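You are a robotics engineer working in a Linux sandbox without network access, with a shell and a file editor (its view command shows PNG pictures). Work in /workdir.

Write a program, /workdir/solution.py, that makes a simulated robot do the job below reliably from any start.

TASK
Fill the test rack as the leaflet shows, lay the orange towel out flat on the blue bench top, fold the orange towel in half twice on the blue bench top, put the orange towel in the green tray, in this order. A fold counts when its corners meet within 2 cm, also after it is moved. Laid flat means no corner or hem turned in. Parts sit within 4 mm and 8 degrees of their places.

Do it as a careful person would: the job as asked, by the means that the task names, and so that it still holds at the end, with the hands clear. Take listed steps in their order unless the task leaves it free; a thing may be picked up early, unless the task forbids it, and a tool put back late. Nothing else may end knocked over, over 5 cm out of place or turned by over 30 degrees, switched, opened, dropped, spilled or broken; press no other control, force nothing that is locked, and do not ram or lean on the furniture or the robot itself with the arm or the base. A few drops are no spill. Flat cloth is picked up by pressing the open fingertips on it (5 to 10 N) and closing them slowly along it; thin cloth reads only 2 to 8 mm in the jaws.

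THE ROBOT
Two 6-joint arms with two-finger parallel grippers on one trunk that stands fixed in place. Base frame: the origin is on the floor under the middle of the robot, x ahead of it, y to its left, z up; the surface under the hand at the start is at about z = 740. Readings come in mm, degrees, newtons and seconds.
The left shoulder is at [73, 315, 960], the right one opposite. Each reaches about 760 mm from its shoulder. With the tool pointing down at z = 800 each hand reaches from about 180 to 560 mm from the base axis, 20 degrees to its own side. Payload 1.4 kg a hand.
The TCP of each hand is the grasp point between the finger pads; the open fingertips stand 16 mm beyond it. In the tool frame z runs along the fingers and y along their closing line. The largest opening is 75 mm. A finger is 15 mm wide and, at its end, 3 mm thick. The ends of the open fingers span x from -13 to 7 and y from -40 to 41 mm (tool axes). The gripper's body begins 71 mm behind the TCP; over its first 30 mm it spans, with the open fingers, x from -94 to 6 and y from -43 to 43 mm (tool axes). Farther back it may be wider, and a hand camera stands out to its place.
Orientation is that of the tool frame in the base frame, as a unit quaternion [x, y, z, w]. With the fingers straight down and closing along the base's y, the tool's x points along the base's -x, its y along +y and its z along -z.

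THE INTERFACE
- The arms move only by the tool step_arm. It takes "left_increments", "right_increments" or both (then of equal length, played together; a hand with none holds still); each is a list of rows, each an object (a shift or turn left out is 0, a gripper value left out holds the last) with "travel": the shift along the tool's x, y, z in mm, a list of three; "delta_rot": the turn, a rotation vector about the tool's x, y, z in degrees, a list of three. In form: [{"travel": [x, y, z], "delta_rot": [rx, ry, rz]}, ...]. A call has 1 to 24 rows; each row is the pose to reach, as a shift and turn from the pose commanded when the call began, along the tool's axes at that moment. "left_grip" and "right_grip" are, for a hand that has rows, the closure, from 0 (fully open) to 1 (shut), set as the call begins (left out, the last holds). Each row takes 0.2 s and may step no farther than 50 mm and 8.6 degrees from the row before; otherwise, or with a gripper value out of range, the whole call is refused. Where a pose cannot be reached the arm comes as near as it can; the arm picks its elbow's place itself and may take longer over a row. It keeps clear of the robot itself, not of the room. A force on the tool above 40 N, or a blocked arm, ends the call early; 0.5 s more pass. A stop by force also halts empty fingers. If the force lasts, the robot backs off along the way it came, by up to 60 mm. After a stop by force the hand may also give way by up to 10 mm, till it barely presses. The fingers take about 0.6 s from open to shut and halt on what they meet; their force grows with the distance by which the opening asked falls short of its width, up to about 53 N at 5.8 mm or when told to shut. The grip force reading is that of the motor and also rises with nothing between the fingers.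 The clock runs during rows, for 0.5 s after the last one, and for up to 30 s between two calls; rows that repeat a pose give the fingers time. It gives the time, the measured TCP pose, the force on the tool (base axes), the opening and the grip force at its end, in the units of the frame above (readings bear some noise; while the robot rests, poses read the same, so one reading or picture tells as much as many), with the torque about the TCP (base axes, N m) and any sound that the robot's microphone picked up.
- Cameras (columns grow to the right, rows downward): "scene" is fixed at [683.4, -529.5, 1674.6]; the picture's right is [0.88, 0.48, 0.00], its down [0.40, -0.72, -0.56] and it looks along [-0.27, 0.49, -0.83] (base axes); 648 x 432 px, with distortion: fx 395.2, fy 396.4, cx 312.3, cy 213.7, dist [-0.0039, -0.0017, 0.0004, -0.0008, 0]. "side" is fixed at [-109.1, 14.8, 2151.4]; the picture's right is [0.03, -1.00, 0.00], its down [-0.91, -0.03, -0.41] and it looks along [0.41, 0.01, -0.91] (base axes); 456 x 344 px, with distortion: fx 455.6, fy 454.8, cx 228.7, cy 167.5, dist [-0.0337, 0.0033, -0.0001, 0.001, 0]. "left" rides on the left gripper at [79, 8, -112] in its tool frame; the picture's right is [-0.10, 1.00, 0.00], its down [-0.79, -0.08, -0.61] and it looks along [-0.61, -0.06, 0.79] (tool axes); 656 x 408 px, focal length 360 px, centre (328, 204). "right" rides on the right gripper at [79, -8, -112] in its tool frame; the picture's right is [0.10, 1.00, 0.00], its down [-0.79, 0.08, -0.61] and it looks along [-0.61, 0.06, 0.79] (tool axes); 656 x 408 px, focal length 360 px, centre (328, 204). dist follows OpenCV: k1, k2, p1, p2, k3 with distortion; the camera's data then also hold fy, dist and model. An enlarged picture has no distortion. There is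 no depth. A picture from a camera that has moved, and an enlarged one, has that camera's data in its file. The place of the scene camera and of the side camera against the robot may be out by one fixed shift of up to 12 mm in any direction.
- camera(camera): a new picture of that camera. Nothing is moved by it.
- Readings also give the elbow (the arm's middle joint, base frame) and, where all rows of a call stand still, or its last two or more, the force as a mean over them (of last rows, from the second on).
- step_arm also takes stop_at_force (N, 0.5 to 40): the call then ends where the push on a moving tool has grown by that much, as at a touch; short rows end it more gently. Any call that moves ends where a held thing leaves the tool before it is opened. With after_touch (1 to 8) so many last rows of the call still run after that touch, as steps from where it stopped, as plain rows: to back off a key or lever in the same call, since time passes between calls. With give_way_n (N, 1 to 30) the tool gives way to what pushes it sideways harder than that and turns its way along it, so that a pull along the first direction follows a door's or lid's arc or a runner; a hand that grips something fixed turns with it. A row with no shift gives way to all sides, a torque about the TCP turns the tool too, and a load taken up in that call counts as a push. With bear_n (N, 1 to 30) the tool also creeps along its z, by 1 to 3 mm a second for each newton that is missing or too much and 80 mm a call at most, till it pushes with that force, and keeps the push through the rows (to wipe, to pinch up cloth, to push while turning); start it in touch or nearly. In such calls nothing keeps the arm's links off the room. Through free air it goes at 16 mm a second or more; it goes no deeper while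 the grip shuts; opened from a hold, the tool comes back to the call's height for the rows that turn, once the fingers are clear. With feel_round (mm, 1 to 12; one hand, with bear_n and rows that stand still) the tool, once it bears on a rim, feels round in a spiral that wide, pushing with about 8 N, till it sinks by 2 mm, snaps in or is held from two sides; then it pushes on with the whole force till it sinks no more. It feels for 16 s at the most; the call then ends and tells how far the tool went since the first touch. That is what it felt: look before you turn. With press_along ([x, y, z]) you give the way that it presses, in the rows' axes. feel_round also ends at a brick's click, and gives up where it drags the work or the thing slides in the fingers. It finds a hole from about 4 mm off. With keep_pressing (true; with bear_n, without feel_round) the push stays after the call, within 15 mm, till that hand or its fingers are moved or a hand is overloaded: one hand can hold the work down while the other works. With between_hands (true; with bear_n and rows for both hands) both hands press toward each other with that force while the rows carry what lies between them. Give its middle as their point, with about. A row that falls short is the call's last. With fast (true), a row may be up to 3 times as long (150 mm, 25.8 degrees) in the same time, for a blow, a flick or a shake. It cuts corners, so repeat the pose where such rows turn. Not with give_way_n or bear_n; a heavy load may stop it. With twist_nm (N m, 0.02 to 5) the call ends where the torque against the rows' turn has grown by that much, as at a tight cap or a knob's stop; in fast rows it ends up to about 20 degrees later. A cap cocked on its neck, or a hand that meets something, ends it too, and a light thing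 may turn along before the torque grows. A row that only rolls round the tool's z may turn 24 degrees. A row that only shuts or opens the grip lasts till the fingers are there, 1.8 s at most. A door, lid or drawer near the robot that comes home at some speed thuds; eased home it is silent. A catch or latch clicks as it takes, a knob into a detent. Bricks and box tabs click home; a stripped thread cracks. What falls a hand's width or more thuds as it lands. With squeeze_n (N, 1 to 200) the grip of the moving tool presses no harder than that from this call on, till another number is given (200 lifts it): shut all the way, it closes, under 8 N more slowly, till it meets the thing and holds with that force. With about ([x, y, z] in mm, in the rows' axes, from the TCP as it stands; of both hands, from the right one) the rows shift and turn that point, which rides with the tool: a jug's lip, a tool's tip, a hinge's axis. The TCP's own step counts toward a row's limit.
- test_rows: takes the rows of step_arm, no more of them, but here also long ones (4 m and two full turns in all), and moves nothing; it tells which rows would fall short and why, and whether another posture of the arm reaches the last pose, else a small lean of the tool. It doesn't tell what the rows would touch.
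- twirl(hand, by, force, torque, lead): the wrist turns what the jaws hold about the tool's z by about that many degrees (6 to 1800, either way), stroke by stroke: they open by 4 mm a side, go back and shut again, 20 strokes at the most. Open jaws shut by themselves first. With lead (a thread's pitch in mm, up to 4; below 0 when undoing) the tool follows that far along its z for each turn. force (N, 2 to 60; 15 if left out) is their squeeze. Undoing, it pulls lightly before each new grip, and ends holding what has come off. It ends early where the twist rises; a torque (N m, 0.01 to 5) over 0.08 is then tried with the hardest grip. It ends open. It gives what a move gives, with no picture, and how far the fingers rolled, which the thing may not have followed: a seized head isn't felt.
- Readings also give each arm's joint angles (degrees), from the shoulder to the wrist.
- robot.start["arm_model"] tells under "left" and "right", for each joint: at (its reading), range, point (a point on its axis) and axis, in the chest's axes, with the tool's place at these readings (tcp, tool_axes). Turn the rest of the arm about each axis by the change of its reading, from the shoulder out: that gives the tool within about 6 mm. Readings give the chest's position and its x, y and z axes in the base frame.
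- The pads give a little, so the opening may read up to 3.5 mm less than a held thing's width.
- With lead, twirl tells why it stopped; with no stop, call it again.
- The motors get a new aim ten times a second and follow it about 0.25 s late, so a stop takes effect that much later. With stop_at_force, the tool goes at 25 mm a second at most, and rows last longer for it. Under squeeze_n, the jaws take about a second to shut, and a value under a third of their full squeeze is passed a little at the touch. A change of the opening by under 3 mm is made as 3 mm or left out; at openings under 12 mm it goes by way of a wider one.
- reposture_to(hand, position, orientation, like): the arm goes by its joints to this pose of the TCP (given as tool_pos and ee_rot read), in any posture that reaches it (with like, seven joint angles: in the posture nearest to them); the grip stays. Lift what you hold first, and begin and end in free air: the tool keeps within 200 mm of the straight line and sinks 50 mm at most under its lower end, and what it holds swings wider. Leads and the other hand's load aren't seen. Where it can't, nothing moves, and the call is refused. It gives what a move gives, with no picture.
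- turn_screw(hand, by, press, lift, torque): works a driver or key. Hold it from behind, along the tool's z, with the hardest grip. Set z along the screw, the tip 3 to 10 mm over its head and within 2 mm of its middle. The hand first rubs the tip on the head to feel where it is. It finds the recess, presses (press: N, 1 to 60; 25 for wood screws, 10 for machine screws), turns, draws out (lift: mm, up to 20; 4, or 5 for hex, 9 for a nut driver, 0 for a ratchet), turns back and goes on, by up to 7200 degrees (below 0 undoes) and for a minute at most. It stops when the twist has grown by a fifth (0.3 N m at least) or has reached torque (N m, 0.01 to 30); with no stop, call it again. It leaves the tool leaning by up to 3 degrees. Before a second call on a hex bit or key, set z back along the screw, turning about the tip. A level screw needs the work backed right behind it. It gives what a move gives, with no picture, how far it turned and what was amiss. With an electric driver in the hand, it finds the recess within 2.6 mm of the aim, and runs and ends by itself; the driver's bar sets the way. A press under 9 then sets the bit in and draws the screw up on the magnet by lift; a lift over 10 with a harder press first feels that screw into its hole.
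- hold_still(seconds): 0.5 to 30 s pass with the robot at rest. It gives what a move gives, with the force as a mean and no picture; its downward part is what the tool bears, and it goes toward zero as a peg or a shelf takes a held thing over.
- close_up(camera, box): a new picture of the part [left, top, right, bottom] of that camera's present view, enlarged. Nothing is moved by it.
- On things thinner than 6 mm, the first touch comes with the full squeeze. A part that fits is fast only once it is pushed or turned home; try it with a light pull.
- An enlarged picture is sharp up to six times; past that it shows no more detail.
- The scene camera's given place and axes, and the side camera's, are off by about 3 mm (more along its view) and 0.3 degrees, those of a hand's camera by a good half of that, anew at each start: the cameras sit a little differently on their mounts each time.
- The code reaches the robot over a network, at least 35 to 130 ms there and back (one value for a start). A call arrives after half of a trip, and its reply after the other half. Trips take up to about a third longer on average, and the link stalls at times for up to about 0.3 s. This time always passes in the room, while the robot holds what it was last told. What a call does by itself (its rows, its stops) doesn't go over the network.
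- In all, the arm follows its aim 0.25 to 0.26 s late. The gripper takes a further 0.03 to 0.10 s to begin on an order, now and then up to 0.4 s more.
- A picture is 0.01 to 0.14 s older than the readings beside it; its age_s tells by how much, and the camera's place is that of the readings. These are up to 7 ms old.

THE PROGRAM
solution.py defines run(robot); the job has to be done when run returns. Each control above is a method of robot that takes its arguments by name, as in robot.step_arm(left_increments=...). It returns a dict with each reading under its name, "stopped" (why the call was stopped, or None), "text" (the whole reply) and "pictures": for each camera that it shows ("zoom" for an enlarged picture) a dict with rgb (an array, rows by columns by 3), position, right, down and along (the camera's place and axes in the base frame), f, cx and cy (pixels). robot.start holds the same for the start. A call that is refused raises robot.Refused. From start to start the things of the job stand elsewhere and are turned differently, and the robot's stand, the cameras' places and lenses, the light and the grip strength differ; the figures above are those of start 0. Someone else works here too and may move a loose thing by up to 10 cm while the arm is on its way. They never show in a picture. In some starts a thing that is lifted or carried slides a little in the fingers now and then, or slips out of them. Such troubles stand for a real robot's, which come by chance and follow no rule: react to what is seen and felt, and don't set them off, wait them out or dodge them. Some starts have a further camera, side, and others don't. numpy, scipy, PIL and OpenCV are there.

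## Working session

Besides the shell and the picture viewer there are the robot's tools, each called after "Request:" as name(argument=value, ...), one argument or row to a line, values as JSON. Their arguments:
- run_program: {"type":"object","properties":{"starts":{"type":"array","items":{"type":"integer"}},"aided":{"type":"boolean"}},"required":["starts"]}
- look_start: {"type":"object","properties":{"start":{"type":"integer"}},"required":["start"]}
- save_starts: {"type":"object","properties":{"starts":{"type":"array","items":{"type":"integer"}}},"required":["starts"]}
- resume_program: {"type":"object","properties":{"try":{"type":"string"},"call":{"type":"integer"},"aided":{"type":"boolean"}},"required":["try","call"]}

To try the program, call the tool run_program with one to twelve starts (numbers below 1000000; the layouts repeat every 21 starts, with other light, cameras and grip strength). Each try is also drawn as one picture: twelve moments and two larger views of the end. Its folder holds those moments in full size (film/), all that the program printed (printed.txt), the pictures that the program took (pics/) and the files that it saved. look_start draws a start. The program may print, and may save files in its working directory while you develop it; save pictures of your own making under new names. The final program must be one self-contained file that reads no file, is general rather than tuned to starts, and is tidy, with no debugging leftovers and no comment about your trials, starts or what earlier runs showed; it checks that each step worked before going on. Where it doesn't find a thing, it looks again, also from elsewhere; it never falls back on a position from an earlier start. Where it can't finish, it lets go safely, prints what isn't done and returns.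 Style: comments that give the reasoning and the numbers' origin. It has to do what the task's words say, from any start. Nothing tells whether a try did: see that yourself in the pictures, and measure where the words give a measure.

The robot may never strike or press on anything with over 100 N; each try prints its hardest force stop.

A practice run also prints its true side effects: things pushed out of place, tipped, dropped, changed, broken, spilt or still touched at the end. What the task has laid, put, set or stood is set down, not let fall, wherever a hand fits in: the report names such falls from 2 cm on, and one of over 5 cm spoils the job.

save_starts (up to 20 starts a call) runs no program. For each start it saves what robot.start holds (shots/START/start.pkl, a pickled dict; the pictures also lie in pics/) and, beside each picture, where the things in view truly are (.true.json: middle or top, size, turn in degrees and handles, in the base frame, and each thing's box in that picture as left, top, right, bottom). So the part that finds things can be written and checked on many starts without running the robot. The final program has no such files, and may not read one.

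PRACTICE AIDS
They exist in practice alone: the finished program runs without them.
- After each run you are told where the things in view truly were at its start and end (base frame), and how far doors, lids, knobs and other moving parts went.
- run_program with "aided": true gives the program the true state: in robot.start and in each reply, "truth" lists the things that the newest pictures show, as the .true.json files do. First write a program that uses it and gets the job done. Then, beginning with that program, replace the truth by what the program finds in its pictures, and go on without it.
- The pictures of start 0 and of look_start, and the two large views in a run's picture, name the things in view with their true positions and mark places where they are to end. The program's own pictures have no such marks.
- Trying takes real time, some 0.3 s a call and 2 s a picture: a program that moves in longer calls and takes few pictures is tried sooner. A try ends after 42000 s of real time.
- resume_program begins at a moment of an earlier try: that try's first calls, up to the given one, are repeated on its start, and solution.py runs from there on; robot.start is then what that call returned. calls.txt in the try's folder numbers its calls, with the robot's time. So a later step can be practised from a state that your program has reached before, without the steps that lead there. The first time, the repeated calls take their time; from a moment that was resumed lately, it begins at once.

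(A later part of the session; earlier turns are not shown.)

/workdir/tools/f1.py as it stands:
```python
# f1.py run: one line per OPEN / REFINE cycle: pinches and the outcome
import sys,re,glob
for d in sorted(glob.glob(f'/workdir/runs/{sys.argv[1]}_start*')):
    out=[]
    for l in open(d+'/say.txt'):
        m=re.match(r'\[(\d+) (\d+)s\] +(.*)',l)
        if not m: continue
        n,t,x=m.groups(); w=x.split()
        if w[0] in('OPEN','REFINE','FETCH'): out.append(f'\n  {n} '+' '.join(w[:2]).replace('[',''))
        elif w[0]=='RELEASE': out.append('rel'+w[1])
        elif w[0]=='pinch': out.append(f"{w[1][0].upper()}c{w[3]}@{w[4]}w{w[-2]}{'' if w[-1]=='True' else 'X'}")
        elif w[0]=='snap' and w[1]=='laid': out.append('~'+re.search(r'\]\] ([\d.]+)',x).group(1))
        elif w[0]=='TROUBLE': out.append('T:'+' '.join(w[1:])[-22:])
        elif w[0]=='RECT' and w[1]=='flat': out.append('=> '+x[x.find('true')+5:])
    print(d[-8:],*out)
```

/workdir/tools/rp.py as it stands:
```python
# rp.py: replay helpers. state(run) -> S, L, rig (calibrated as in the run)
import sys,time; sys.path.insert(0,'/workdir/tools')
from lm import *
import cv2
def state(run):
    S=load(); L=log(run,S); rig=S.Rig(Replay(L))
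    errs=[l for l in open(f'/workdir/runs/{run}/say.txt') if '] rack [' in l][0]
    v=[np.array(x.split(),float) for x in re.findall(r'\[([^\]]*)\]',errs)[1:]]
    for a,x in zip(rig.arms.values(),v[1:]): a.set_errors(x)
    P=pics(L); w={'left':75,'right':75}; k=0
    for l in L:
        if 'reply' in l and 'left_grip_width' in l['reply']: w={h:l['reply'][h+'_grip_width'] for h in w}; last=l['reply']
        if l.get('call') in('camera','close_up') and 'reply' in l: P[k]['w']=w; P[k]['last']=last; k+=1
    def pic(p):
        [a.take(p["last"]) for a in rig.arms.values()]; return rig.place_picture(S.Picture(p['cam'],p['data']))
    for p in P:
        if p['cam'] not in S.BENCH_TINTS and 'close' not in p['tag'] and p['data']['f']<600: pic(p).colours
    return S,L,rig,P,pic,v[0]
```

```bash
cd /workdir; cat tools/f3.py; python3 tools/f3.py 015,016 2>&1 | head -80; cat tools/c10.py; cat tools/fake.py
```

```text
# f3.py runs: flat lays: where the lower corners hang (trailing, inward, below) and the side's length afterwards
import sys,re,glob,numpy as np
rows=[]
for r in sys.argv[1].split(','):
  for d in sorted(glob.glob(f'/workdir/runs/{r}_start*')):
    T=open(d+'/say.txt').read().splitlines(); hang=laid=None; pin={}
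    for l in T:
        m=re.search(r'\[(\d+) .*snap (\w+) (\[\[.*\]\]) ([\d.]+) w \[(.*)\]',l)
        p=re.search(r'pinch (\w+) corner (\d) (\d+)',l)
        if p: pin[p.group(1)]=int(p.group(3))
        if not m: continue
        c=np.array(eval(m.group(3)),float); w=eval(m.group(5))
        if m.group(2)=='hang': hang=c,w
        if m.group(2)=='laid': laid=c,float(m.group(4))
        if m.group(2)=='flat' and laid and laid[1]>.66 and hang:
            h,w=hang; top=np.argsort(-h[:,2])[:2]; top=top[np.argsort(-h[top,1])]; way=np.sign(laid[0][top,0].mean()-h[top,0].mean())
            for k,(t,side) in enumerate(zip(top,(1,-1))):
                b=3-t; v=h[b]-h[t]
                rows.append((np.linalg.norm(c[b]-c[t]),d[-3:],m.group(1),'LR'[k],int(way),int(-way*v[0]),int(-side*v[1]),int(h[b,2]-740),w[k],pin[('left','right')[k]],int(np.linalg.norm(laid[0][b]-laid[0][t])),int(np.linalg.norm(c[b]-laid[0][b]))))
            laid=None
print('len start n hand way trail inward z w off laidlen movedAfter')
for r in sorted(rows): print(int(r[0]),*r[1:])
len start n hand way trail inward z w off laidlen movedAfter
137 t65 430 L 1 47 -11 92 4.4 31 169 1
160 t85 221 R 1 -10 3 109 4.1 7 151 1
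180 t65 430 R 1 2 -23 85 2.8 37 186 7
180 t85 142 L -1 29 -11 64 4.6 36 206 0
181 t63 415 R -1 -10 26 80 5.5 5 169 1
198 t65 397 L -1 7 21 36 3.2 1 188 0
199 t70 340 L -1 58 24 49 3.8 37 191 5
205 t73 349 L -1 53 -9 40 4.2 33 223 0
207 t63 446 R -1 14 47 106 4.8 8 203 0
208 t85 174 L 1 69 -21 78 4.8 10 190 0
211 t64 337 L -1 34 -53 72 5.8 36 193 0
212 t93 147 R -1 35 -8 76 4.3 2 208 0
214 t67 312 L -1 72 8 57 3.8 34 220 0
218 t64 525 L 1 21 -6 72 4.0 9 223 0
227 t80 342 L -1 -5 -27 44 6.5 35 197 1
227 t65 367 R 1 43 -45 94 3.6 6 224 3
228 t85 221 L 1 52 5 81 4.4 8 225 0
232 t93 177 R -1 43 -13 85 4.4 3 215 0
235 t65 397 R -1 87 -14 91 4.4 5 237 1
235 t67 340 L 1 29 5 85 4.6 7 234 0
240 t85 296 L -1 55 -11 71 3.6 3 218 0
241 t67 485 R 1 9 -10 67 3.8 6 237 2
243 t67 399 R 1 3 -14 69 3.5 4 237 2
248 t64 525 R 1 80 -19 84 4.0 6 253 0
248 t67 517 R -1 62 -16 86 4.3 6 242 0
250 t64 492 L -1 44 -4 77 4.0 1 241 0
255 t69 437 L -1 70 156 155 6.0 3 253 0
255 t77 361 R -1 73 -1 77 3.6 6 248 3
257 t70 340 R -1 78 -24 84 4.2 5 243 3
258 t85 296 R -1 25 -10 79 3.7 30 231 0
259 t77 361 L -1 61 -8 66 4.4 3 264 0
260 t67 517 L -1 62 3 62 3.5 1 256 2
260 t67 371 R -1 84 -16 85 4.3 5 253 3
260 t68 425 L -1 67 -10 74 4.4 3 264 0
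260 100 322 R -1 -2 35 76 4.3 6 244 3
261 t63 446 L -1 58 1 74 4.0 2 247 1
261 t64 337 R -1 66 -22 68 4.4 5 258 1
261 t69 437 R -1 47 -12 85 4.0 6 255 3
262 t68 460 R 1 60 -29 73 4.2 2 267 1
262 t67 371 L -1 4 13 29 3.2 3 258 2
262 t70 375 R 1 23 -18 74 4.0 3 231 5
262 t67 399 L 1 63 -6 77 4.3 5 256 6
263 t65 367 L 1 44 6 55 4.4 6 256 1
263 t77 392 R 1 39 -15 84 4.4 8 249 4
264 t67 312 R -1 108 -15 81 4.3 4 256 2
264 t96 205 L -1 95 -12 78 4.3 2 251 0
264 t67 485 L 1 55 -9 71 4.6 6 256 9
265 t63 415 L -1 1 8 31 3.1 2 254 2
265 t67 457 R -1 70 -20 77 4.6 9 247 4
265 t70 375 L 1 49 15 63 6.2 2 249 5
265 t85 142 R -1 49 -8 73 3.9 17 239 5
265 t69 555 R -1 58 -31 74 4.4 6 258 2
265 t87 267 R -1 62 -17 86 4.0 8 251 0
265 t68 460 L 1 21 2 61 3.8 10 253 1
267 t93 147 L -1 21 2 52 3.5 33 265 0
267 t68 425 R -1 72 -16 71 3.8 6 252 2
267 t93 238 L 1 42 12 71 5.1 5 235 2
268 t93 208 R -1 74 -14 95 4.3 2 233 1
269 t64 492 R -1 55 1 46 3.6 6 255 2
269 t69 555 L -1 26 2 47 3.0 10 274 1
269 t63 331 R -1 59 -19 64 4.6 5 263 7
269 t77 392 L 1 44 -2 55 3.6 7 239 3
270 t93 208 L -1 64 -2 61 4.0 4 252 0
270 t97 152 L -1 55 11 24 3.2 36 275 0
270 t80 342 R -1 58 -43 81 5.9 4 262 4
270 t65 337 R -1 26 -36 55 4.0 7 243 5
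271 100 322 L -1 34 19 32 3.1 3 244 0
272 t63 331 L -1 103 14 60 4.2 34 267 8
272 t67 457 L -1 15 21 26 3.2 1 260 1
272 t96 205 R -1 64 -1 47 3.8 5 252 1
272 t67 340 R 1 33 -20 74 3.2 5 252 4
272 t93 177 L -1 43 9 36 3.9 3 259 1
272 t85 174 R 1 -6 17 45 3.4 9 255 0
273 t87 267 L -1 32 6 65 3.5 2 239 0
274 t93 238 R 1 53 -10 66 3.2 1 234 1
274 t73 349 R -1 68 -45 88 4.5 6 264 3
275 t65 337 L -1 54 -5 27 3.6 37 277 1
278 t97 152 R -1 99 -27 70 4.0 4 249 1
from rp import *
# kinematic dry run of exp/t4 with synthetic outlines
from fake import Fake
import traceback,os
os.makedirs('/tmp/fake',exist_ok=True)
for s in map(int,sys.argv[1:]):
    os.chdir('/workdir'); S,L,rig,P,pic,r=state(f'009_start{s}'); b=S.Bench(rig); b.rack=(r,S.rot_z(0))
    n=int(re.findall(r'\[(\d+) \d+s\] items',open(f'runs/009_start{s}/say.txt').read())[0]); os.chdir('/tmp/fake')
    for p in P:
        if p['n']<=n and p['data']['f']<600: b.note_furniture(pic(p))
    b.place_leaflet(); place=S.work_place(b); print('==',s,place,b.tray.mean(0))
    b.racked={hole:S.Item(kind,(S.flat(hole,-22),np.eye(3))) for kind,hole in S.STEPS}
    S.note=lambda *a,**k:None
    o0=S.Outline(b).add(pic([p for p in P if p['cam']=='scene'][0]))
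    f=Fake(s,S); rig.robot=f; S.ncalls=lambda:0; S.tw=lambda:dict(own_corners=np.zeros((4,3)),lies_open=0)
    flats=[0]
    def tf(): flats[0]+=1; return flats[0]>=3 and flats[0]%2==1
    S.true_flat=tf; S.keep=lambda *a:None
    for h in S.SIDE: rig.jump(h,S.PARKED[h])
    S.holds_cloth=lambda a:True; cur=[o0.border]; real=S.Outline.add
    class Pic:
        def project(s,p): return np.stack(np.meshgrid(np.arange(p.shape[1]),np.arange(p.shape[0])),-1).astype(float)
        def sees(s,p): return np.ones(p.shape[:2],bool)
    def add(self,_,in_the_open=False):
        m=cv2.fillPoly(np.zeros(S.PLAN.shape[:2],np.float32),[np.int32((np.array(cur[0])[:,:2]-S.PLAN[0,0])[:,::-1]/2)],1); p=Pic(); p.colours=dict(orange=m,bench=1-m,green=0*m); p.smooth=np.ones(m.shape+(3,),np.float32); return real(self,p)
    S.Outline.add=add; rig.look=lambda *a:Pic()
    def show(tag): print('  ',tag,[(np.int32(S.fingertips_of(a.goal)).tolist(),round(np.degrees(np.arccos(min(1,-a.goal[1][2,2]))))) for a in rig.arms.values()],round(S.arms_apart({h:a.goal for h,a in rig.arms.items()})),[round(b.room(h,a.goal,0)) for h,a in rig.arms.items()],round(f.t))
    def rect(c,a,d): return c[:2]+np.array([(-1,-1),(1,-1),(1,1),(-1,1)])*[a/2,d/2]
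    stage=[0]; mode=['']; opens=[0]; done=[0]
    def say(*a):
        w=a[0].split()[0]
        if w in('FOLD1','FOLD2','MOVE','OPEN','REFINE'): mode[0]=w; mode[1:]=a[1:]; stage[0]=0; opens[0]+=w=='OPEN'
        if w in('FOLD1','FOLD2','MOVE','OPEN','REFINE','TROUBLE','tips'): print(*a)
        if w=='TROUBLE': raise SystemExit
    S.say=say
    def snap(tag):
        if tag in('hang','laid','took'): show(tag)
        l,rr=[S.fingertips_of(a.goal)[:2] for a in rig.arms.values()]
        if tag=='laid':
            stage[0]+=1
            if mode[0]=='OPEN': k,m=(l,[1,1]) if mode[1]=='left' else (rr,[1,-1])
            if mode[0]=='OPEN' and stage[0]==1: cur[0]=k+m*np.array([(0,20),(70,-280),(0,-350),(-70,-280)])
            elif mode[0]=='OPEN' and stage[0]==2: cur[0]=k+m*np.array([(0,20),(0,-450),(-210,-290),(0,-10)])
            elif mode[0]=='OPEN' and opens[0]==1: cur[0]=rect(place,200,300)
            elif mode[0] in('OPEN','REFINE'): cur[0]=rect(place,275,395)
            elif mode[0]=='FOLD1': cur[0]=rect(np.array([l[0]-55,place[1]]),140,395)
            elif mode[0]=='FOLD2': cur[0]=rect(l+[0,85],140,200)
            elif mode[0]=='MOVE': cur[0]=rect(rr+[0,85],140,200); done[0]+=1
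            else: done[0]+=1
    S.snap=snap; S.DEV.update(bench=b,t0=time.time(),limit=1e9); S.late=lambda:done[0]>=2
    try: S.towel(b)
    except (Exception,SystemExit): print(traceback.format_exc()[-700:])
    print(f.t)
# smoke test: fake.py START  (kinematic robot, stale pictures)
import sys,os,importlib.util,numpy as np
sys.path.insert(0,'/workdir/tools')
import u
from scipy.spatial.transform import Rotation as Ro
def load(path='/workdir/solution.py'):
    spec=importlib.util.spec_from_file_location('sol',path); S=importlib.util.module_from_spec(spec); spec.loader.exec_module(S); return S
class Fake:
    class Refused(Exception): pass
    def __init__(s,i,S):
        s.S=S; s.start=u.start(i); s.start['truth']=u.truth(i); s.t=0; s.n=0
        s.p={h:(np.array(s.start[h+'_tool_pos']),Ro.from_quat(s.start[h+'_ee_rot']).as_matrix()) for h in ('left','right')}
        s.m={h:S.compose(S.inverse(s.p[h]),S.Picture(h,s.start['pictures'][h]).read_pose) for h in s.p}; s.w={h:75. for h in s.p}
    def rep(s):
        r=dict(time=s.t,stopped=None,text='',pictures={})
        for h,(p,R) in s.p.items(): r.update({h+'_tool_pos':p.tolist(),h+'_ee_rot':Ro.from_matrix(R).as_quat().tolist(),h+'_grip_width':s.w[h],h+'_ft_force':[0,0,0],h+'_gripper_force':0})
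        return r
    def reposture_to(s,hand,position,orientation,like=None):
        s.p[hand]=(np.array(position),Ro.from_quat(orientation).as_matrix()); s.t+=1.5; return s.rep()
    def step_arm(s,**k):
        for h in s.p:
            rows=k.get(h+'_increments')
            if not rows: continue
            assert 1<=len(rows)<=24; p0,R0=s.p[h]; a,b=np.zeros(3),np.eye(3)
            for r in rows:
                t,R=np.array(r['travel']),Ro.from_rotvec(r['delta_rot'],degrees=True).as_matrix()
                assert np.linalg.norm(t-a)<=50 and np.degrees(Ro.from_matrix(R@b.T).magnitude())<=8.6; a,b=t,R
            s.p[h]=(p0+R0@a,R0@b); n=len(rows)
            if h+'_grip' in k: assert 0<=k[h+'_grip']<=1; s.w[h]=75*(1-k[h+'_grip'])
        s.t+=.2*n+.6; return s.rep()
    def pic(s,c):
        d=dict(s.start['pictures'][c])
        if c in s.p:
            p,R=s.S.compose(s.p[c],s.m[c]); d.update(position=p,right=R[:,0],down=R[:,1],along=R[:,2])
        return d
    def camera(s,camera): return dict(pictures={camera:s.pic(camera)},text='')
    def close_up(s,camera,box): return dict(pictures={'zoom':s.pic(camera)},text='')
    def hold_still(s,seconds): s.t+=seconds; return s.rep()
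if __name__=='__main__':
    S=load(); os.makedirs('/tmp/fake',exist_ok=True); os.chdir('/tmp/fake')
    if os.path.exists('say.txt'): os.remove('say.txt')
    f=Fake(int(sys.argv[1]),S); S.run(f); print('time',f.t,'calls',S.ncalls())
```

```bash
cd /workdir; awk '/^def work_place/,/^def run|^def main/' runs/015_start63/solution.py; awk '/^def hang/,/^def let_go/' runs/015_start63/solution.py; python3 tools/f1.py 015 | head -70
```

```text
def work_place(bench):
    """The middle of a free patch of the bench that both hands reach well."""
    points = flat(CELLS, BENCH_Z + 10)
    free = np.min([CELL * ndimage.distance_transform_edt(bench.top) + 25, bench.leaflet_distance(points),
                   box_distance(points, bench.tray), box_distance(placed(inverse(bench.rack), points), RACK_BOX) - 10], 0)
    free = ndimage.minimum_filter(free, np.int32(TOWEL / CELL) + 1)
    reach = np.max([norm(CELLS + TOWEL / 2 * [1, SIDE[hand]] - shoulder(hand)[:2]) for hand in SIDE], 0)
    score = np.minimum(free, 50) - 0.1 * reach - np.maximum(reach - 635, 0)     # 635 takes 36 degrees of lean
    score[CELLS[..., 0] - TOWEL[0] / 2 < CHEST[1, 0] + 95] = -np.inf            # room for the hands' cameras
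    return flat(CELLS.reshape(-1, 2)[score.argmax()])


def held_at(point, height, yaw):
    return touching(flat(point, BENCH_Z + height), tool_axes(yaw))


def abreast(middle, gap, height, yaw):
    """Poses of both hands beside a point; the yaw is that of the right one."""
    return {hand: held_at(middle + side * gap / 2 * Y, height, -side * yaw) for hand, side in SIDE.items()}


def open_up(bench, place, outline):
    """Take hold of the two corners of a long side.

    Hung by any point, its lowest point is a corner.  Stretched between that
    point and that corner, it hangs in two flaps that end in the corners next to it."""
    rig, left, right = bench.rig, bench.rig.arms["left"], bench.rig.arms["right"]
    bench.park("right")
    tips = outline.tips()[:3]
    if not tips:
        raise Trouble("no corner of the towel shows")
    pinch_corner(bench, "left", outline, min(tips, key=lambda tip: tip[0] - tip[1]))
    length = norm(TOWEL) - 25
    ends = {"left": held_at(place + [-20, length - 110, 0], 25, -30)}
    hang(bench, ends, Y, length)
    draw_out(bench, ends, Y, length)
    outline = see_towel(bench, ["right"])
    pinch_corner(bench, "right", outline, outline.border[norm(outline.border - ends["left"][0][:2]).argmax()])
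    gap = norm(fingertips_of(left.goal) - fingertips_of(right.goal))
    middle = place + [TOWEL[0] / 2 - 20, 35, 0]
    hang(bench, abreast(middle, gap - 15, 25, 60), X, 220)
    gap = tighten(bench, norm(TOWEL) - 40)
    draw_out(bench, abreast(middle, gap, 25, 60), X, 220)
    let_go(bench, ["right"])
    # Only the upper flap's corner will do; the upper flap would hang over the other's hem.
    outline, held = see_towel(bench, ["right"]), fingertips_of(left.pose)[:2]
    tips = [tip for tip in outline.tips() if tip[0] < held[0] - 70 and abs(norm(tip - held) - TOWEL[1] + 40) < 70]
    shares = [outline.hem_share(tip, held, 50) for tip in tips]
    say("tips", [(tip, round(norm(tip - held)), round(outline.hem_share(tip, held, 50), 2)) for tip in outline.tips()])  # DEV
    if max(shares, default=0) < 0.75:
        raise Trouble("no long hem of the towel lies open")
    pinch_corner(bench, "right", outline, tips[np.argmax(shares)])


def lay_flat(bench, place, way):
    """Lay the towel by the corners of a long side, which end up ahead on the way."""
    middle, length, yaw = place + (TOWEL[0] / 2 - 35) * way, TOWEL[0] - 25, -45 * way[0]
    hang(bench, abreast(middle, TOWEL[1] - 110, 20, yaw), way, length)
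    gap = tighten(bench, TOWEL[1] - 20)
    RELEASE(bench, middle, gap, yaw, way, length)


def open_hem(outline, last_way):
    """The left and right corner of the best long hem that lies open across the
    robot's front, and the way from the towel to it; None if there is none."""
    best = np.inf, None
    for right, left in itertools.permutations(outline.tips()[:6], 2):
        short = TOWEL[1] - norm(left - right)
        if left[1] - right[1] > 250 and -25 < short < 60 and outline.hem_share(left, right, 0) > 0.85:
            way = X * np.sign((left + right)[0] / 2 - outline.cells[:, 0].mean())
            creases = sum((norm(PLAN[outline.lines] - corner) < 70).sum() for corner in (left, right))
            cost = abs(short) + 0.1 * creases + 15 * (way @ last_way > 0)
            say("  hem", left, right, round(short), creases, round(cost))  # DEV
            if cost < best[0]:
                best = cost, ({"left": left, "right": right}, way)
    return best[1]
def main(robot):
def hang(bench, ends, way, length):
    """Lift the towel, which reaches `length` below the hands, clear of the
    bench, at the place from where it will be drawn along `way` to the `ends`."""
    high = BENCH_Z + length + 45
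    start = {hand: (at_height(pose[0] - (length + 30) * way, high), pose[1]) for hand, pose in ends.items()}
    risen = {hand: blend(bench.rig.arms[hand].goal, pose, 0.4) for hand, pose in start.items()}
    carry(bench, {hand: (at_height(pose[0], high - 40), pose[1]) for hand, pose in risen.items()}, start, free=False)
    check_pinch(bench.rig, ends)


def draw_out(bench, ends, way, length):
    """Lower the hanging towel and draw it along `way`, so that it trails behind the hands."""
    def station(back, z):
        return {hand: (at_height(pose[0] - back * way, z), pose[1]) for hand, pose in ends.items()}

    snap("hang")  # DEV
    carry(bench, station(length + 30, BENCH_Z + length + 25), station(25, next(iter(ends.values()))[0][2] + 20), ends,
          step=25, free=False)
    check_pinch(bench.rig, ends)
    snap("laid")  # DEV


def let_go(bench, hands, opening=MAX_OPENING):
_start63 
  270 OPEN Lc3@34w8.6 ~0.56 Rc1@5w3.6 ~0.55 Rc2@5w4.6 relpress ~0.8 => [377 365 269 272 448 469] 0.9 
  331 OPEN Lc0@6w5.9 ~0.42 Rc2@5w4.6 ~0.52 T:of the towel lies open => [274 374 255 138 420 161] 0.56 
  383 REFINE -1. Lc3@2w3.4 Rc2@5w6.1 relpress ~0.77 => [316 371 181 265 458 339] 0.84 
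  415 REFINE -1. Lc3@2w4.0 Rc2@8w4.8 relpress ~0.79 => [326 367 207 261 451 378] 0.87 
  446 OPEN Lc3@1w3.6 ~0.51 Rc1@3w3.8 T:s now the measured one => [350  49 204 141 161 243] 0.37 
  485 OPEN Lc0@24w3.1 ~0.42 Rc1@4w5.0 ~0.34 T:of the towel lies open => [227 260  66 102 244 269] 0.45 
  538 OPEN Lc1@84w4.6 ~0.34 Rc0@4w11.8 ~0.34 T:of the towel lies open => [371 324  64 107 387 325] 0.49
_start64 
  272 OPEN Lc3@36w6.2 ~0.48 Rc1@4w3.2 ~0.49 Rc2@5w4.4 relpress ~0.77 => [368 294 261 211 410 398] 0.81 
  337 OPEN Lc3@28w6.2 ~0.36 Rc1@46w6.8 ~0.52 Rc2@5w7.4 relpress ~0.35 => [109 281 138 237 215 294] 0.38 
  394 REFINE 1. Lc3@30w8.0 Rc1@69w5.2 rel40 ~0.43 => [328 300 144 169 222 337] 0.54 
  425 OPEN Lc0@1w4.2 ~0.43 Rc2@33w6.8 ~0.49 Rc1@6w3.6 rel18 ~0.86 => [374 395 269 250 466 461] 0.91 
  492 REFINE 1. Lc3@9w4.0 Rc2@6w4.0 rel40 ~0.77 => [387 380 248 218 446 451] 0.86
_start65 
  275 OPEN Lc3@37w3.6 ~0.51 Rc1@10w3.2 ~0.55 Rc2@7w4.4 rel18 ~0.86 => [397 358 270 275 460 470] 0.95 
  337 REFINE 1. Lc0@6w4.4 Rc1@6w3.6 rel18 ~0.87 => [358 394 227 263 463 432] 0.91 
  367 REFINE -1. Lc3@1w3.6 Rc2@5w4.4 rel40 ~0.76 => [394 384 235 198 430 459] 0.85 
  397 REFINE 1. Lc0@31w4.8 Rc1@37w2.8 relpress ~0.73 => [391 391 180 137 437 406] 0.75 
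  430 OPEN Lc0@2w8.0 ~0.44 Rc2@11w4.4 ~0.5 T:of the towel lies open => [269 364 257 104 416 172] 0.54 
  485 REFINE -1. Lc3@2w4.0 T:er is not where it was => [265 370 261  97 416 178] 0.54 
  510 REFINE -1. Lc3@4w4.8 T:er is not where it was => [243 384 258  54 404 201] 0.51
_start67 
  248 OPEN Lc3@34w4.3 ~0.5 Rc1@8w56.2X Rc1@12w3.5 ~0.54 Rc2@4w4.3 rel18 ~0.77 => [391 362 264 214 435 454] 0.82 
  312 REFINE 1. Lc0@7w4.6 Rc1@5w3.2 rel18 ~0.83 => [385 394 272 235 467 461] 0.92 
  340 REFINE -1. Lc3@3w3.5 Rc2@5w4.3 relpress ~0.87 => [397 374 260 262 460 470] 0.95 
  371 REFINE 1. Lc0@5w4.3 Rc1@4w3.8 rel18 ~0.86 => [376 395 243 262 468 453] 0.93 
  399 OPEN Lc3@1w3.8 ~0.58 Rc1@6w3.5 ~0.56 Rc2@9w4.6 rel40 ~0.87 => [398 381 265 272 469 477] 0.97 
  457 REFINE 1. Lc0@6w4.6 Rc1@6w3.8 relpress ~0.86 => [379 394 241 264 459 464] 0.93 
  485 REFINE -1. Lc3@1w4.1 Rc2@6w4.3 relpress ~0.82 => [391 372 248 260 456 460] 0.89
_start68 
  274 OPEN Lc3@34w5.0 ~0.34 Rc1@5w6.3 ~0.49 Rc2@5w6.7 rel40 ~0.38 => [202 355 149 268 210 439] 0.43 
  337 REFINE 1. Lc3@5w2.7 Rc1@79w6.9 relpress ~0.55 => [388 378 165 269 229 468] 0.63 
  368 OPEN Lc0@3w4.4 ~0.45 Rc2@102w4.6 ~0.46 Rc1@6w4.0 rel18 ~0.86 => [372 397 267 260 464 468] 0.92 
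  425 REFINE 1. Lc3@10w3.8 Rc2@2w4.4 rel18 ~0.86 => [397 375 262 265 471 464] 0.94 ~0.58 ~0.31 ~0.29
_start69 
  294 OPEN Lc3@32w7.0 ~0.4 T:er is not where it was => [200 229 200 175  84 369] 0.34 
  326 OPEN Lc3@4w4.8 ~0.33 Rc1@7w8.2 ~0.25 T:of the towel lies open => [146 308  70 220  99 363] 0.31 
  374 OPEN Lc3@3w6.4 ~0.35 Rc1@5w5.0 ~0.34 Rc2@6w4.2 relpress ~0.69 => [222 336 261 255 297 437] 0.75 
  437 OPEN Lc3@2w5.2 ~0.36 Rc1@17w9.6 ~0.31 T:of the towel lies open => [190 354  50 214 148 401] 0.45 
  488 OPEN Lc3@10w3.2 ~0.43 Rc1@7w0.0X Rc1@9w4.4 ~0.55 Rc2@6w4.4 rel40 ~0.86 => [394 375 265 269 461 475] 0.96
_start70 
  284 OPEN Lc3@37w7.0 ~0.46 Rc1@2w6.4 ~0.52 Rc2@5w4.2 relpress ~0.79 => [397 360 257 199 447 433] 0.86 
  340 REFINE 1. Lc0@3w55.6X Lc0@2w6.4 Rc1@3w4.0 rel40 ~0.83 => [379 387 262 265 464 465] 0.95 ~0.45 ~0.24 ~0.22
_start73 
  289 OPEN Lc3@33w4.5 ~0.4 Rc1@7w8.1 ~0.48 Rc2@6w4.5 rel40 ~0.78 => [378 368 274 205 440 444] 0.88 
  349 OPEN Lc3@3w4.5 ~0.37 T:er is not where it was => [215 246 168 162  88 312] 0.35 
  385 OPEN Lc3@1w4.2 ~0.4 Rc1@9w3.9 ~0.47 Rc2@8w5.1 rel18 ~0.36 => [264 324 249 250  77 435] 0.38 
  446 OPEN Lc3@2w4.8 ~0.49 Rc1@13w4.8 ~0.47 T:of the towel lies open => [387 358 229 272 169 472] 0.61 
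  496 OPEN Lc0@2w4.2 ~0.35 Rc2@89w6.3 ~0.45 Rc1@10w9.9 rel18 ~0.38
_start74 T:s not go into its hole T: room to grip the vial T:no vial is to be seen T:no vial is to be seen T:no vial is to be seen T:no vial is to be seen T:no vial is to be seen T:no vial is to be seen T:no vial is to be seen T:no vial is to be seen T:no vial is to be seen T:no vial is to be seen 
  873 OPEN Lc3@37w7.8 ~0.43 Rc1@3w3.7 ~0.49 T:of the towel lies open => [367 314 265 260 118 415] 0.53 
  924 OPEN Lc0@1w4.4 ~0.4 Rc2@65w9.9 ~0.44 Rc1@6w6.1 rel18 ~0.37 => [350 207  55 261 364 235] 0.4
_start76 
  257 OPEN Lc3@34w3.9 ~0.41 T: at the towel's corner => [230 160 202 132  43 361] 0.36 
  294 OPEN Lc3@2w3.7 ~0.51 Rc1@8w2.5 T:s now the measured one => [376  66 176 177 207 212] 0.42 
  338 OPEN Lc0@3w4.6 ~0.37 T:er is not where it was => [296  66 214 145  98 157] 0.35 
  374 OPEN Lc0@3w10.6 ~0.34 T: at the towel's corner => [222 151 229 135  35 134] 0.33 
  405 OPEN Lc2@29w8.7 ~0.27 T: at the towel's corner => [144 177 147 178  24 268] 0.29 
  430 OPEN Lc0@30w10.6 ~0.23 T: at the towel's corner => [184  82 171  76  20 178] 0.25 
  455 OPEN Lc2@27w10.8 ~0.22 T: at the towel's corner => [236  79 201  60  48 214] 0.25
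_start77 
  251 OPEN Lc3@37w4.2 ~0.41 Rc1@9w4.7 ~0.52 T:of the towel lies open => [389 361 254 271 158 462] 0.59 
  300 OPEN Lc0@3w4.4 ~0.51 Rc2@65w3.6 ~0.52 Rc1@6w3.9 relpress ~0.86 => [370 393 255 259 474 445] 0.91 
  361 REFINE 1. Lc3@7w3.9 Rc2@8w4.4 rel40 ~0.85 => [393 384 263 269 472 469] 0.96 ~0.56 ~0.28 ~0.33
_start80 
  287 OPEN Lc3@35w7.8 ~0.46 Rc1@4w3.2 ~0.53 Rc2@4w6.2 rel40 ~0.75 => [361 291 270 227 408 408] 0.84 
  342 OPEN Lc3@31w7.8 ~0.39 Rc1@4w5.4 ~0.51 T:of the towel lies open => [366 246 271 159 126 385] 0.54 
  393 OPEN Lc3@46w5.4 ~0.34 Rc1@24w7.0 ~0.45 T:of the towel lies open => [372 235 265 114 146 397] 0.51 
  441 OPEN Lc3@27w3.5 ~0.41 Rc1@80w10.0 ~0.38 T:of the towel lies open => [184 351  22 262 162 363] 0.46 
```

```bash
cd /workdir; cat src/60_rack.py; python3 tools/f1.py 016 | head -70
```

```text
# --------------------------------------------------------- filling the rack

# The leaflet's steps: bottles into the rings of their colour, vials into the
# square holes, the cup into the big hole.
STEPS = ([(BOTTLES[colour], ring) for colour, ring in RINGS.items()]
         + [(VIAL, square) for square in SQUARES] + [(CUP, CUP_HOLE)])
GRIP_HEIGHT = 44.0      # the fingertips stay 6 mm above the rack when an item is home
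SQUEEZE = 25.0          # firm against the rim of a hole, mild for thin plastic
HOVER = 70.0            # from here the fingertips clear every item
LEANS = (0, 10, 20, 30, 40, -12, -24)    # a leaning hand reaches farther, or nearer


def tool_yaws(item_pose, kind):
    """The yaws at which the jaws can close on an item: any, or square to a vial's faces."""
    return heading(item_pose[1][:, 0]) + np.arange(0, 360, 90) if kind.square else np.arange(-180, 180, 15)


def hover_over(grasp):
    return shifted(grasp, grasp[1][:, 2] * HOVER / grasp[1][2, 2])


def plan_grasp(bench, hand, item, leans):
    """The pose and opening that leave the fingers most room, or None."""
    arm, best = bench.rig.arms[hand], (0, None)
    heap = np.minimum(CELL * ndimage.distance_transform_edt(bench.towel), 75) + BENCH_Z
    for lean in leans:
        # The closing jaws turn a vial square to themselves, if it is not too far askew.
        for yaw, askew in itertools.product(tool_yaws(item.pose, item.kind), (0, -20, 20) if item.kind.square else [0]):
            grasp = item.place + GRIP_HEIGHT * UP, tool_axes(yaw + askew, lean)
            way_in = [blend(grasp, hover_over(grasp), part) for part in (0, 0.15, 0.4, 1)]
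            cost = 0.1 * abs(lean) + 0.25 * abs(askew) + 0.01 * norm(turn_of(grasp[1] @ arm.goal[1].T))
            if 25 - cost < best[0] or not all(arm.reaches(pose, 2) for pose in way_in):
                continue
            for gap in (11, 8, 5):
                opening = item.kind.width + 0.3 * abs(askew) + 2 * gap
                room = min(bench.room(hand, pose, opening, item) for pose in way_in)
                points = placed(grasp, hand_points(opening))
                # Brushing the towel does no harm, but pinching it would.
                soft = np.clip((points[:, 2] - heap[cell_of(points)]).min() + 5, 4, 10)
                score = 15 + min(room, gap, soft) - cost
                if room > 1 and score > best[0]:
                    best = score, (grasp, opening)
    return best[1]


def pick(bench, hand, item, leans):
    """Grip an item and lift it a little."""
    rig, arm, kind = bench.rig, bench.rig.arms[hand], item.kind
    bench.park(OTHER[hand])
    for _ in range(5):
        plan = plan_grasp(bench, hand, item, leans)
        if plan is None:
            raise Trouble(f"no room to grip the {kind.name}")
        grasp, opening = plan
        if item.camera == hand and norm(hover_over(grasp)[0] - arm.goal[0]) < 20 and norm(
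                turn_of(grasp[1] @ arm.goal[1].T)) < 17:
            break
        bench.travel(hand, hover_over(grasp), MAX_OPENING)
        bench.items.remove(item)
        found = [new for new in bench.note_items(rig.look(hand)) if new.kind is kind]
        note("hover")  # DEV
        if not found:
            raise Trouble(f"the {kind.name} is no longer where it was seen")
        item = min(found, key=lambda new, old=item: norm(new.place - old.place))
    bench.items.remove(item)
    rig.move(hand, hover_over(grasp), grasp, step=20, **{f"{hand}_grip": 1 - opening / MAX_OPENING})
    miss = placed(inverse(arm.pose), grasp[0])  # DEV
    rig.grip([hand], 0, 5, squeeze_n=SQUEEZE)
    say("pick", hand, kind.name, "miss", miss, "w", arm.width, "open", opening, "yaw", round(heading(np.cross(grasp[1][:, 1], UP))))  # DEV
    if not -4 < arm.width - kind.width < 3:
        rig.grip([hand], opening)
        raise Trouble(f"the jaws did not close on the {kind.name}")
    # The jaws centre the item and square it to themselves.
    arm.held = Item(kind, (placed(inverse(arm.pose), item.place) * [1, 0, 1],
                           grasp[1].T @ rot_z(heading(np.cross(grasp[1][:, 1], UP)))))
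    rig.move(hand, shifted(grasp, 20 * UP), step=12)


def check_grip(arm):
    if arm.width < arm.held.kind.width - 5:
        name, arm.held = arm.held.kind.name, None
        raise Trouble(f"the {name} has slipped out of the {arm.hand} hand")


def measure_held(rig, hand):
    """See how the item sits in the jaws; the bare bench should be behind it.

    One camera can't tell a shift across the fingers from a slide along them.
    Up to 3 mm it is taken for the first, which the approach may leave."""
    arm, held = rig.arms[hand], rig.arms[hand].held
    check_grip(arm)
    picture = rig.look(hand)
    picture.pose = arm.true_mount
    fits = []
    for across in (-2.5, 0, 2.5):
        pose, quality = fit_item(picture, held.kind, shifted(held.pose, [across, 0, 0]), [4, 1, 0, 1, 2, 0], (2, 1, 1))
        fits.append((quality - 0.01 * norm(pose[0] - held.pose[0]), pose))
    if max(score for score, _ in fits) < 0.8:
        for slide, swing_angle in itertools.product((-4, 0, 4, 8, 12, 16), (-18, -12, -6, 0, 6, 12, 18)):
            guess = compose((np.array([0, 0, slide]), rot_y(swing_angle)), held.pose)
            pose, quality = fit_item(picture, held.kind, guess, [0, 1, 2, 1, 2, 0], (2, 1))
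            fits.append((quality - 0.05 - 0.003 * norm(pose[0] - held.pose[0]), pose))
    score, pose = max(fits, key=lambda fit: fit[0])
    say("held", hand, held.kind.name, "q", round(score, 2), "d", pose[0] - held.pose[0], turn_of(pose[1] @ held.pose[1].T))  # DEV
    note("held", kind=held.kind.name, before=held.pose, after=pose, mount=arm.true_mount)  # DEV
    if score > 0.5:
        held.pose = pose


def holding(held, place, yaw):
    """The tool pose at which the held item stands upright at a place."""
    return compose((place, rot_z(yaw)), inverse(held.pose))


def stand(bench, hand):
    """Stand the held item on a free spot where the right hand can take it."""
    rig, arm, best = bench.rig, bench.rig.arms[hand], (-np.inf, None, None)
    held, opening = arm.held, arm.held.kind.width + 14
    bare = CELL * ndimage.distance_transform_edt(bench.top & ~bench.towel)
    for place in flat(grid((220, 520), (-160, 161), 20)).reshape(-1, 3):
        space = min(bare[cell_of(place)] + 35, bench.distance(place[None] + 10 * UP), 90)
        score = space - 0.03 * abs(place[1]) - 0.1 * max(norm(place[:2] - shoulder("right")[:2]) - 430, 0)
        if bare[cell_of(place)] < 25 or score < best[0]:
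            continue
        if plan_grasp(bench, "right", Item(CUP, (place, np.eye(3))), [0]) is None:
            continue
        for yaw in sorted(range(-120, 121, 15), key=lambda yaw: abs(yaw + 45 * SIDE[hand])):
            pose = holding(held, place, yaw)
            if all(arm.reaches(p, 3) and bench.room(hand, p, opening) > 10 for p in (pose, hover_over(pose))):
                best = score, place, yaw
                break
    _, place, yaw = best
    if place is None:
        raise Trouble("no free spot within reach")
    bench.travel(hand, holding(held, place + 20 * UP, yaw))
    measure_held(rig, hand)
    # Aiming 4 mm too low makes sure that the item is down before it is let go.
    rig.move(hand, holding(held, place + 10 * UP, yaw), holding(held, place - 4 * UP, yaw), step=10, free=False)
    stood, arm.held = compose(arm.pose, held.pose), None
    rig.grip([hand], opening)
    bench.items.append(Item(held.kind, (flat(stood[0]), rot_z(heading(stood[1][:, 0])))))
    carry(bench, {hand: hover_over(arm.goal)}, step=25)
    return bench.items[-1]


def settle(rig, hand, pose):
    """Come down to a pose with every joint turning the way it will go on to
    turn.  Friction then leaves the same error each time, which can be taken off."""
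    arm = rig.arms[hand]
    end = arm.reading_for(pose)
    back = arm.reading_for(shifted(pose, 12 * UP)) - end
    back = np.where(back < -0.1, np.minimum(back, -0.7), np.maximum(back, 0.7))
    path = line(arm.goal, arm.true_pose(end + back), 15)
    rig.play({hand: path + [arm.true_pose(end + part * back) for part in (1, 0.6, 0.3, 0.1, 0.03, 0, 0)]}, False)


def try_hole(bench, hole, yaw):
    """Line the held item up over its hole by eye and push it in.  The holes
    leave 1 mm all round, so it may meet the rim; then it is lifted for a new go
    a little aside, first along the camera's view, where the eye is least sure."""
    rig, arm = bench.rig, bench.rig.arms["right"]
    held, looks = arm.held, 0
    goal = holding(held, placed(bench.rack, hole + 9 * UP), yaw)
    wanted = hole + 5 * UP, bench.rack[1].T @ rot_z(yaw)
    asides = list(flat([(0.3, 0), (0.9, 0), (2, 0), (-1, 0), (0.9, 1.3), (0.9, -1.3), (3, 0), (-2, 0)], 0) @ wanted[1].T)

    def observe():
        """The rack's pose as the camera sees it now, and the item's in the rack's frame."""
        check_grip(arm)
        rack = bench.see_rack(rig.look("right"))
        note("over", kind=held.kind.name, before=held.pose, after=held.pose, mount=arm.true_mount)  # DEV
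        if rack is None:
            raise Trouble("the rack is not where it was")
        return rack, compose(inverse(rack), compose(arm.pose, held.pose))

    for go in range(24):
        wanted, looks = (hole + asides[0] + 5 * UP, wanted[1]), looks + 1
        settle(rig, "right", goal)
        rack, seen = observe()
        say("over", held.kind.name, "foot", seen[0] - hole, turn_of(seen[1] @ wanted[1].T))  # DEV
        # The joints stop with a scatter of about 1 mm, so the errors are averaged.
        corrected = compose(compose(compose(rack, wanted), inverse(compose(rack, seen))), goal)
        start, goal = goal, blend(goal, corrected, 1 / min(go + 1, 3))
        if norm((seen[0] - wanted[0])[:2]) > 0.8 + 0.1 * looks:
            continue
        top = arm.pose[0][2] - seen[0][2]
        drift = arm.pose[0]  # DEV
        rig.move("right", shifted(start, -(seen[0][2] + 11) * UP), step=4, free=False)
        say("down", round(top - arm.pose[0][2], 1), arm.pose[0] - drift, arm.force)  # DEV
        if top - arm.pose[0][2] > 5:
            rig.move("right", shifted(start, -(seen[0][2] + HOLE_DEPTH + 5) * UP), step=6, free=False)
            say("home", round(top - arm.pose[0][2], 1), arm.force)  # DEV
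            if top - arm.pose[0][2] > HOLE_DEPTH - 6:
                return True
            rig.move("right", start, step=10, free=False)
        else:
            # The foot is on the rim, which tells how far from the camera it is.
            ray = unit(held.pose[0] - arm.true_mount[0])
            slide = ray * np.clip(observe()[1][0][2], -8, 8) / ray[2]
            held.pose, goal = shifted(held.pose, slide), shifted(goal, -goal[1] @ slide)
            say("rim", slide)  # DEV
        tried, looks = asides.pop(0), 0
        if not asides:
            break
        goal = shifted(goal, rack[1] @ (asides[0] - tried))
    rig.move("right", shifted(goal, 12 * UP), step=10, free=False)
    return False


def insert(bench, hole):
    """Put the right hand's item into a hole of the rack."""
    rig, arm = bench.rig, bench.rig.arms["right"]
    held, kind, centre = arm.held, arm.held.kind, flat(hole, 0)
    measure_held(rig, "right")

    def score(yaw):
        poses = [holding(held, placed(bench.rack, centre + z * UP), yaw) for z in (-HOLE_DEPTH, 0, 60)]
        if not all(arm.reaches(pose, 2) for pose in poses):
            return -np.inf
        return min(min(bench.room("right", pose, kind.width + 8) for pose in poses), 12) - 0.02 * abs(wrap(yaw))

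    yaw = max(tool_yaws(bench.rack, kind), key=score)
    bench.travel("right", holding(held, placed(bench.rack, centre + 22 * UP), yaw))
    if not try_hole(bench, centre, yaw):
        raise Trouble(f"the {kind.name} does not go into its hole")
    arm.held = None
    rig.grip(["right"], kind.width + 10)
    rig.move("right", shifted(arm.goal, 20 * UP), shifted(arm.goal, (HOVER + 10) * UP), step=25, free=False)
    bench.racked[hole] = Item(kind, (centre - HOLE_DEPTH * UP, np.eye(3)))
    picture = rig.look("right")
    note("racked")  # DEV
    if not bench.shows_home(picture, bench.see_rack(picture) or bench.rack, hole):
        bench.review_rack()


def rack_item(bench, kind, hole):
    """The left hand passes on what the right hand can't reach, by way of the bench."""
    ways = [("right", [0]), ("left", LEANS), ("right", LEANS)]
    for item, (hand, leans) in itertools.product(bench.find(kind), ways):
        if plan_grasp(bench, hand, item, leans) is not None:
            if leans is LEANS:
                pick(bench, hand, item, leans)
                item = stand(bench, hand)
            pick(bench, "right", item, [0])
            return insert(bench, hole)
    raise Trouble(f"neither hand can grip the {kind.name}")


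def free_hands(bench):
    """After trouble: put down what is still held and draw the hands back."""
    for hand, arm in bench.rig.arms.items():
        if arm.goal[0][2] < BENCH_Z + GRIP_HEIGHT + HOVER - 5:
            carry(bench, {hand: (at_height(arm.goal[0], BENCH_Z + GRIP_HEIGHT + HOVER), arm.goal[1])}, step=20, free=False)
        if arm.held is not None and arm.width > arm.held.kind.width - 5:
            stand(bench, hand)
        arm.held = None


def fill_rack(bench):
    bench.survey("left", lambda: len(bench.items) >= len(STEPS))
    bench.place_leaflet()
    say("items", [(i.kind.name, i.place[:2].round().tolist()) for i in bench.items], "leaflet", bench.leaflet[0][0], round(heading(bench.leaflet[0][1][:, 0])), bench.leaflet[1], "tray", bench.tray.ravel())  # DEV
    troubled = False
    for _ in range(len(STEPS) + 10):
        try:
            if troubled:
                free_hands(bench)
                bench.review_rack()
            undone, troubled = [(kind, hole) for kind, hole in STEPS if hole not in bench.racked], False
            if undone:
                rack_item(bench, *undone[0])
            else:
                bench.review_rack()
                if len(bench.racked) == len(STEPS):
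                    return
        except Trouble as trouble:
            print(f"Trying again: {trouble}.")
            say("TROUBLE", trouble)  # DEV
            troubled = True
    raise Trouble("missing in the rack: " + ", ".join(kind.name for kind, hole in STEPS if hole not in bench.racked))
start100 
  82 OPEN left Lc3@34w3.9 ~0.35 T:y there; nothing moved => [182 209  94 111] 0.37 
  115 OPEN left Lc3@57w8.2 ~0.21 Rc0@5w4.3 T:ed early: out of reach => [195  92  19 228] 0.39 
  155 OPEN right Rc0@4w4.3 ~0.4 Lc2@1w4.3 ~0.56 T:of the towel lies open => [385 264 383 267] 0.6 
  211 OPEN right Rc0@2w7.0 ~0.24 Lc2@4w9.0 T:ed early: out of reach => [254 166 264  83] 0.38 
  254 OPEN left Lc1@3w3.1 ~0.49 Rc3@2w55.8X Rc3@4w3.1 ~0.51 Rc0@6w4.3 ~0.87 => [385 271 397 260] 0.96 ~0.51 ~0.27 ~0.27
start104
_start84 
  78 OPEN left Lc3@35w4.9 ~0.25 Rc1@1w3.2 ~0.47 Rc2@6w9.0 ~0.3 => [167  54 351 249] 0.33 
  133 OPEN right Rc2@11w9.8 ~0.2 T: at the towel's corner => [ 43  56 215 189] 0.22 
  163 OPEN right Rc2@44w13.7 ~0.15 T: at the towel's corner => [ 89  57 125 127] 0.17 
  200 OPEN left Lc3@3w11.2 ~0.12 T:er is not where it was => [ 50  64 144 115] 0.19
_start85 
  78 OPEN left Lc3@36w5.4 ~0.44 Rc1@4w3.7 ~0.44 Rc2@17w4.2 ~0.75 => [395 265 372 180] 0.9 
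  142 REFINE 1. Lc0@10w5.1 Rc1@9w3.4 ~0.8 => [389 272 357 208] 0.95 
  174 REFINE 1. Lc0@8w4.4 Rc1@5w55.8X Rc1@3w56.4X Rc1@7w4.1 ~0.68 => [382 160 370 228] 0.8 
  221 OPEN right Rc2@30w3.9 ~0.35 Lc0@6w4.2 ~0.49 Lc3@3w3.7 ~0.79 => [397 258 377 240] 0.89
_start86 
  81 OPEN left Lc3@35w8.3 ~0.26 Rc1@4w3.6 ~0.5 Rc2@20w4.2 ~0.72 T:ed early: out of reach 
  153 OPEN left Lc3@18w4.4 ~0.28 Rc1@57w10.3 ~0.48 Rc2@5w9.8 ~0.32 => [180  58 358 252] 0.35 
  212 OPEN right Rc2@6w7.0 ~0.2 T: at the towel's corner => [ 91  78 101 118] 0.19 
  241 OPEN right T: at the towel's corner => [ 91  78 101 118] 0.19 
  253 OPEN left T: at the towel's corner => [ 91  78 101 118] 0.19 
  265 OPEN left Lc2@80w10.0 ~0.19 Rc3@89w13.0 ~0.22 T:of the towel lies open => [184  90 176  68] 0.28
_start87 
  77 OPEN left Lc3@35w4.0 ~0.26 Rc1@64w9.0 T:ed early: out of reach => [123 183 172 185] 0.31 
  118 OPEN left Lc3@2w6.0 ~0.27 Rc1@73w7.0 T:ed early: out of reach => [208  24 219  33] 0.33 
  160 OPEN right Rc1@26w11.2 ~0.21 Lc0@100w10.5 T:ed early: out of reach T:ed early: out of reach 
  204 OPEN left Lc3@2w3.8 ~0.35 Rc1@3w4.5 ~0.5 Rc2@8w4.0 ~0.84 => [397 265 386 273] 0.99 ~0.5 ~0.27 ~0.26
_start89 
  82 OPEN left Lc3@36w6.9 ~0.26 T:ed early: out of reach => [245 180  63  74] 0.31 
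  116 OPEN left Lc3@43w11.5 ~0.19 Rc1@8w3.2 T:ed early: out of reach => [112  94 129  71] 0.25 
  154 OPEN right Rc2@48w7.1 ~0.17 T: at the towel's corner => [143  43 157  82] 0.24 
  183 OPEN right T: at the towel's corner => [143  43 157  82] 0.24 
  195 OPEN left Lc2@3w7.6 ~0.24 Rc0@7w7.6 T:ed early: out of reach => [135 197 160 141] 0.31 
  232 OPEN left Lc2@2w6.9 ~0.17 T:ed early: out of reach => [ 72 158  60 138] 0.25 
  266 OPEN right Rc0@9w4.4 ~0.25 T: at the towel's corner => [218  53 162  46] 0.31
_start90 
  82 OPEN left Lc3@33w7.0 ~0.29 T:ed early: out of reach => [201 203  91  82] 0.31 
  115 OPEN left Lc3@13w6.5 ~0.2 Rc2@54w8.5 T:ed early: out of reach => [171  92 201  83] 0.28 
  153 OPEN right Rc2@33w9.8 ~0.2 T:ed early: out of reach => [189 138  50  32] 0.28 
  194 OPEN right Rc1@39w9.4 ~0.14 T: at the towel's corner => [72 79 54 65] 0.18 
  227 OPEN left Lc2@5w7.6 ~0.13 T: at the towel's corner => [ 48  62 124 107] 0.18 
  253 OPEN left Lc0@62w6.1 ~0.13 T: at the towel's corner => [77 99 81 49] 0.23
_start92 
  82 OPEN left Lc3@35w7.9 ~0.34 Rc1@6w2.6 ~0.52 T:of the towel lies open => [364 247 275 187] 0.56 
  137 OPEN left Lc0@1w4.3 ~0.24 Rc1@10w3.6 T:ed early: out of reach => [283 150 151  75] 0.34 
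  174 OPEN right Rc1@9w4.0 ~0.3 T:ed early: out of reach => [228 143 161  19] 0.34 
  210 OPEN right T: at the towel's corner => [228 143 161  19] 0.34 
  226 OPEN left Lc0@41w8.2 ~0.29 Rc1@44w6.6 ~0.36 Rc2@10w6.9 ~0.45 => [378 144 361 124] 0.55
_start93 
  85 OPEN left Lc3@33w4.0 ~0.25 Rc1@2w3.4 ~0.55 Rc2@2w4.4 ~0.78 => [367 212 373 267] 0.89 
  147 REFINE -1. Lc3@3w4.1 Rc2@3w4.5 ~0.8 => [388 232 387 272] 0.94 
  177 REFINE -1. Lc3@4w4.0 Rc2@2w4.3 ~0.8 => [396 268 365 270] 0.92 
  208 REFINE 1. Lc0@5w5.2 Rc1@1w3.3 ~0.84 => [385 274 398 267] 0.98 ~0.49 ~0.26
_start96 
  83 OPEN left Lc3@34w6.2 ~0.3 Rc1@6w3.5 ~0.5 T:of the towel lies open => [362 217 305 250] 0.55 
  138 OPEN left Lc0@2w4.3 ~0.32 Rc2@71w9.5 ~0.41 Rc1@5w3.8 ~0.85 => [384 272 397 264] 0.97 ~0.5 ~0.27 ~0.25
_start97 
  84 OPEN left Lc3@36w3.6 ~0.35 Rc1@6w3.6 ~0.54 Rc2@4w4.0 ~0.87 => [398 278 379 270] 0.99 ~0.47 
  192 OPEN left Lc0@2w2.0 T:oes not hold the towel => [ 65 109  58  60] 0.19 
  215 OPEN left T: at the towel's corner => [ 65 109  58  60] 0.19 
  227 OPEN right T: at the towel's corner => [ 65 109  58  60] 0.19 
  241 OPEN right T: at the towel's corner => [ 65 109  58  60] 0.19 
  253 OPEN left Lc3@9w7.2 ~0.18 Rc1@15w4.8 ~0.34 T:of the towel lies open => [341 190 173 164] 0.42
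```

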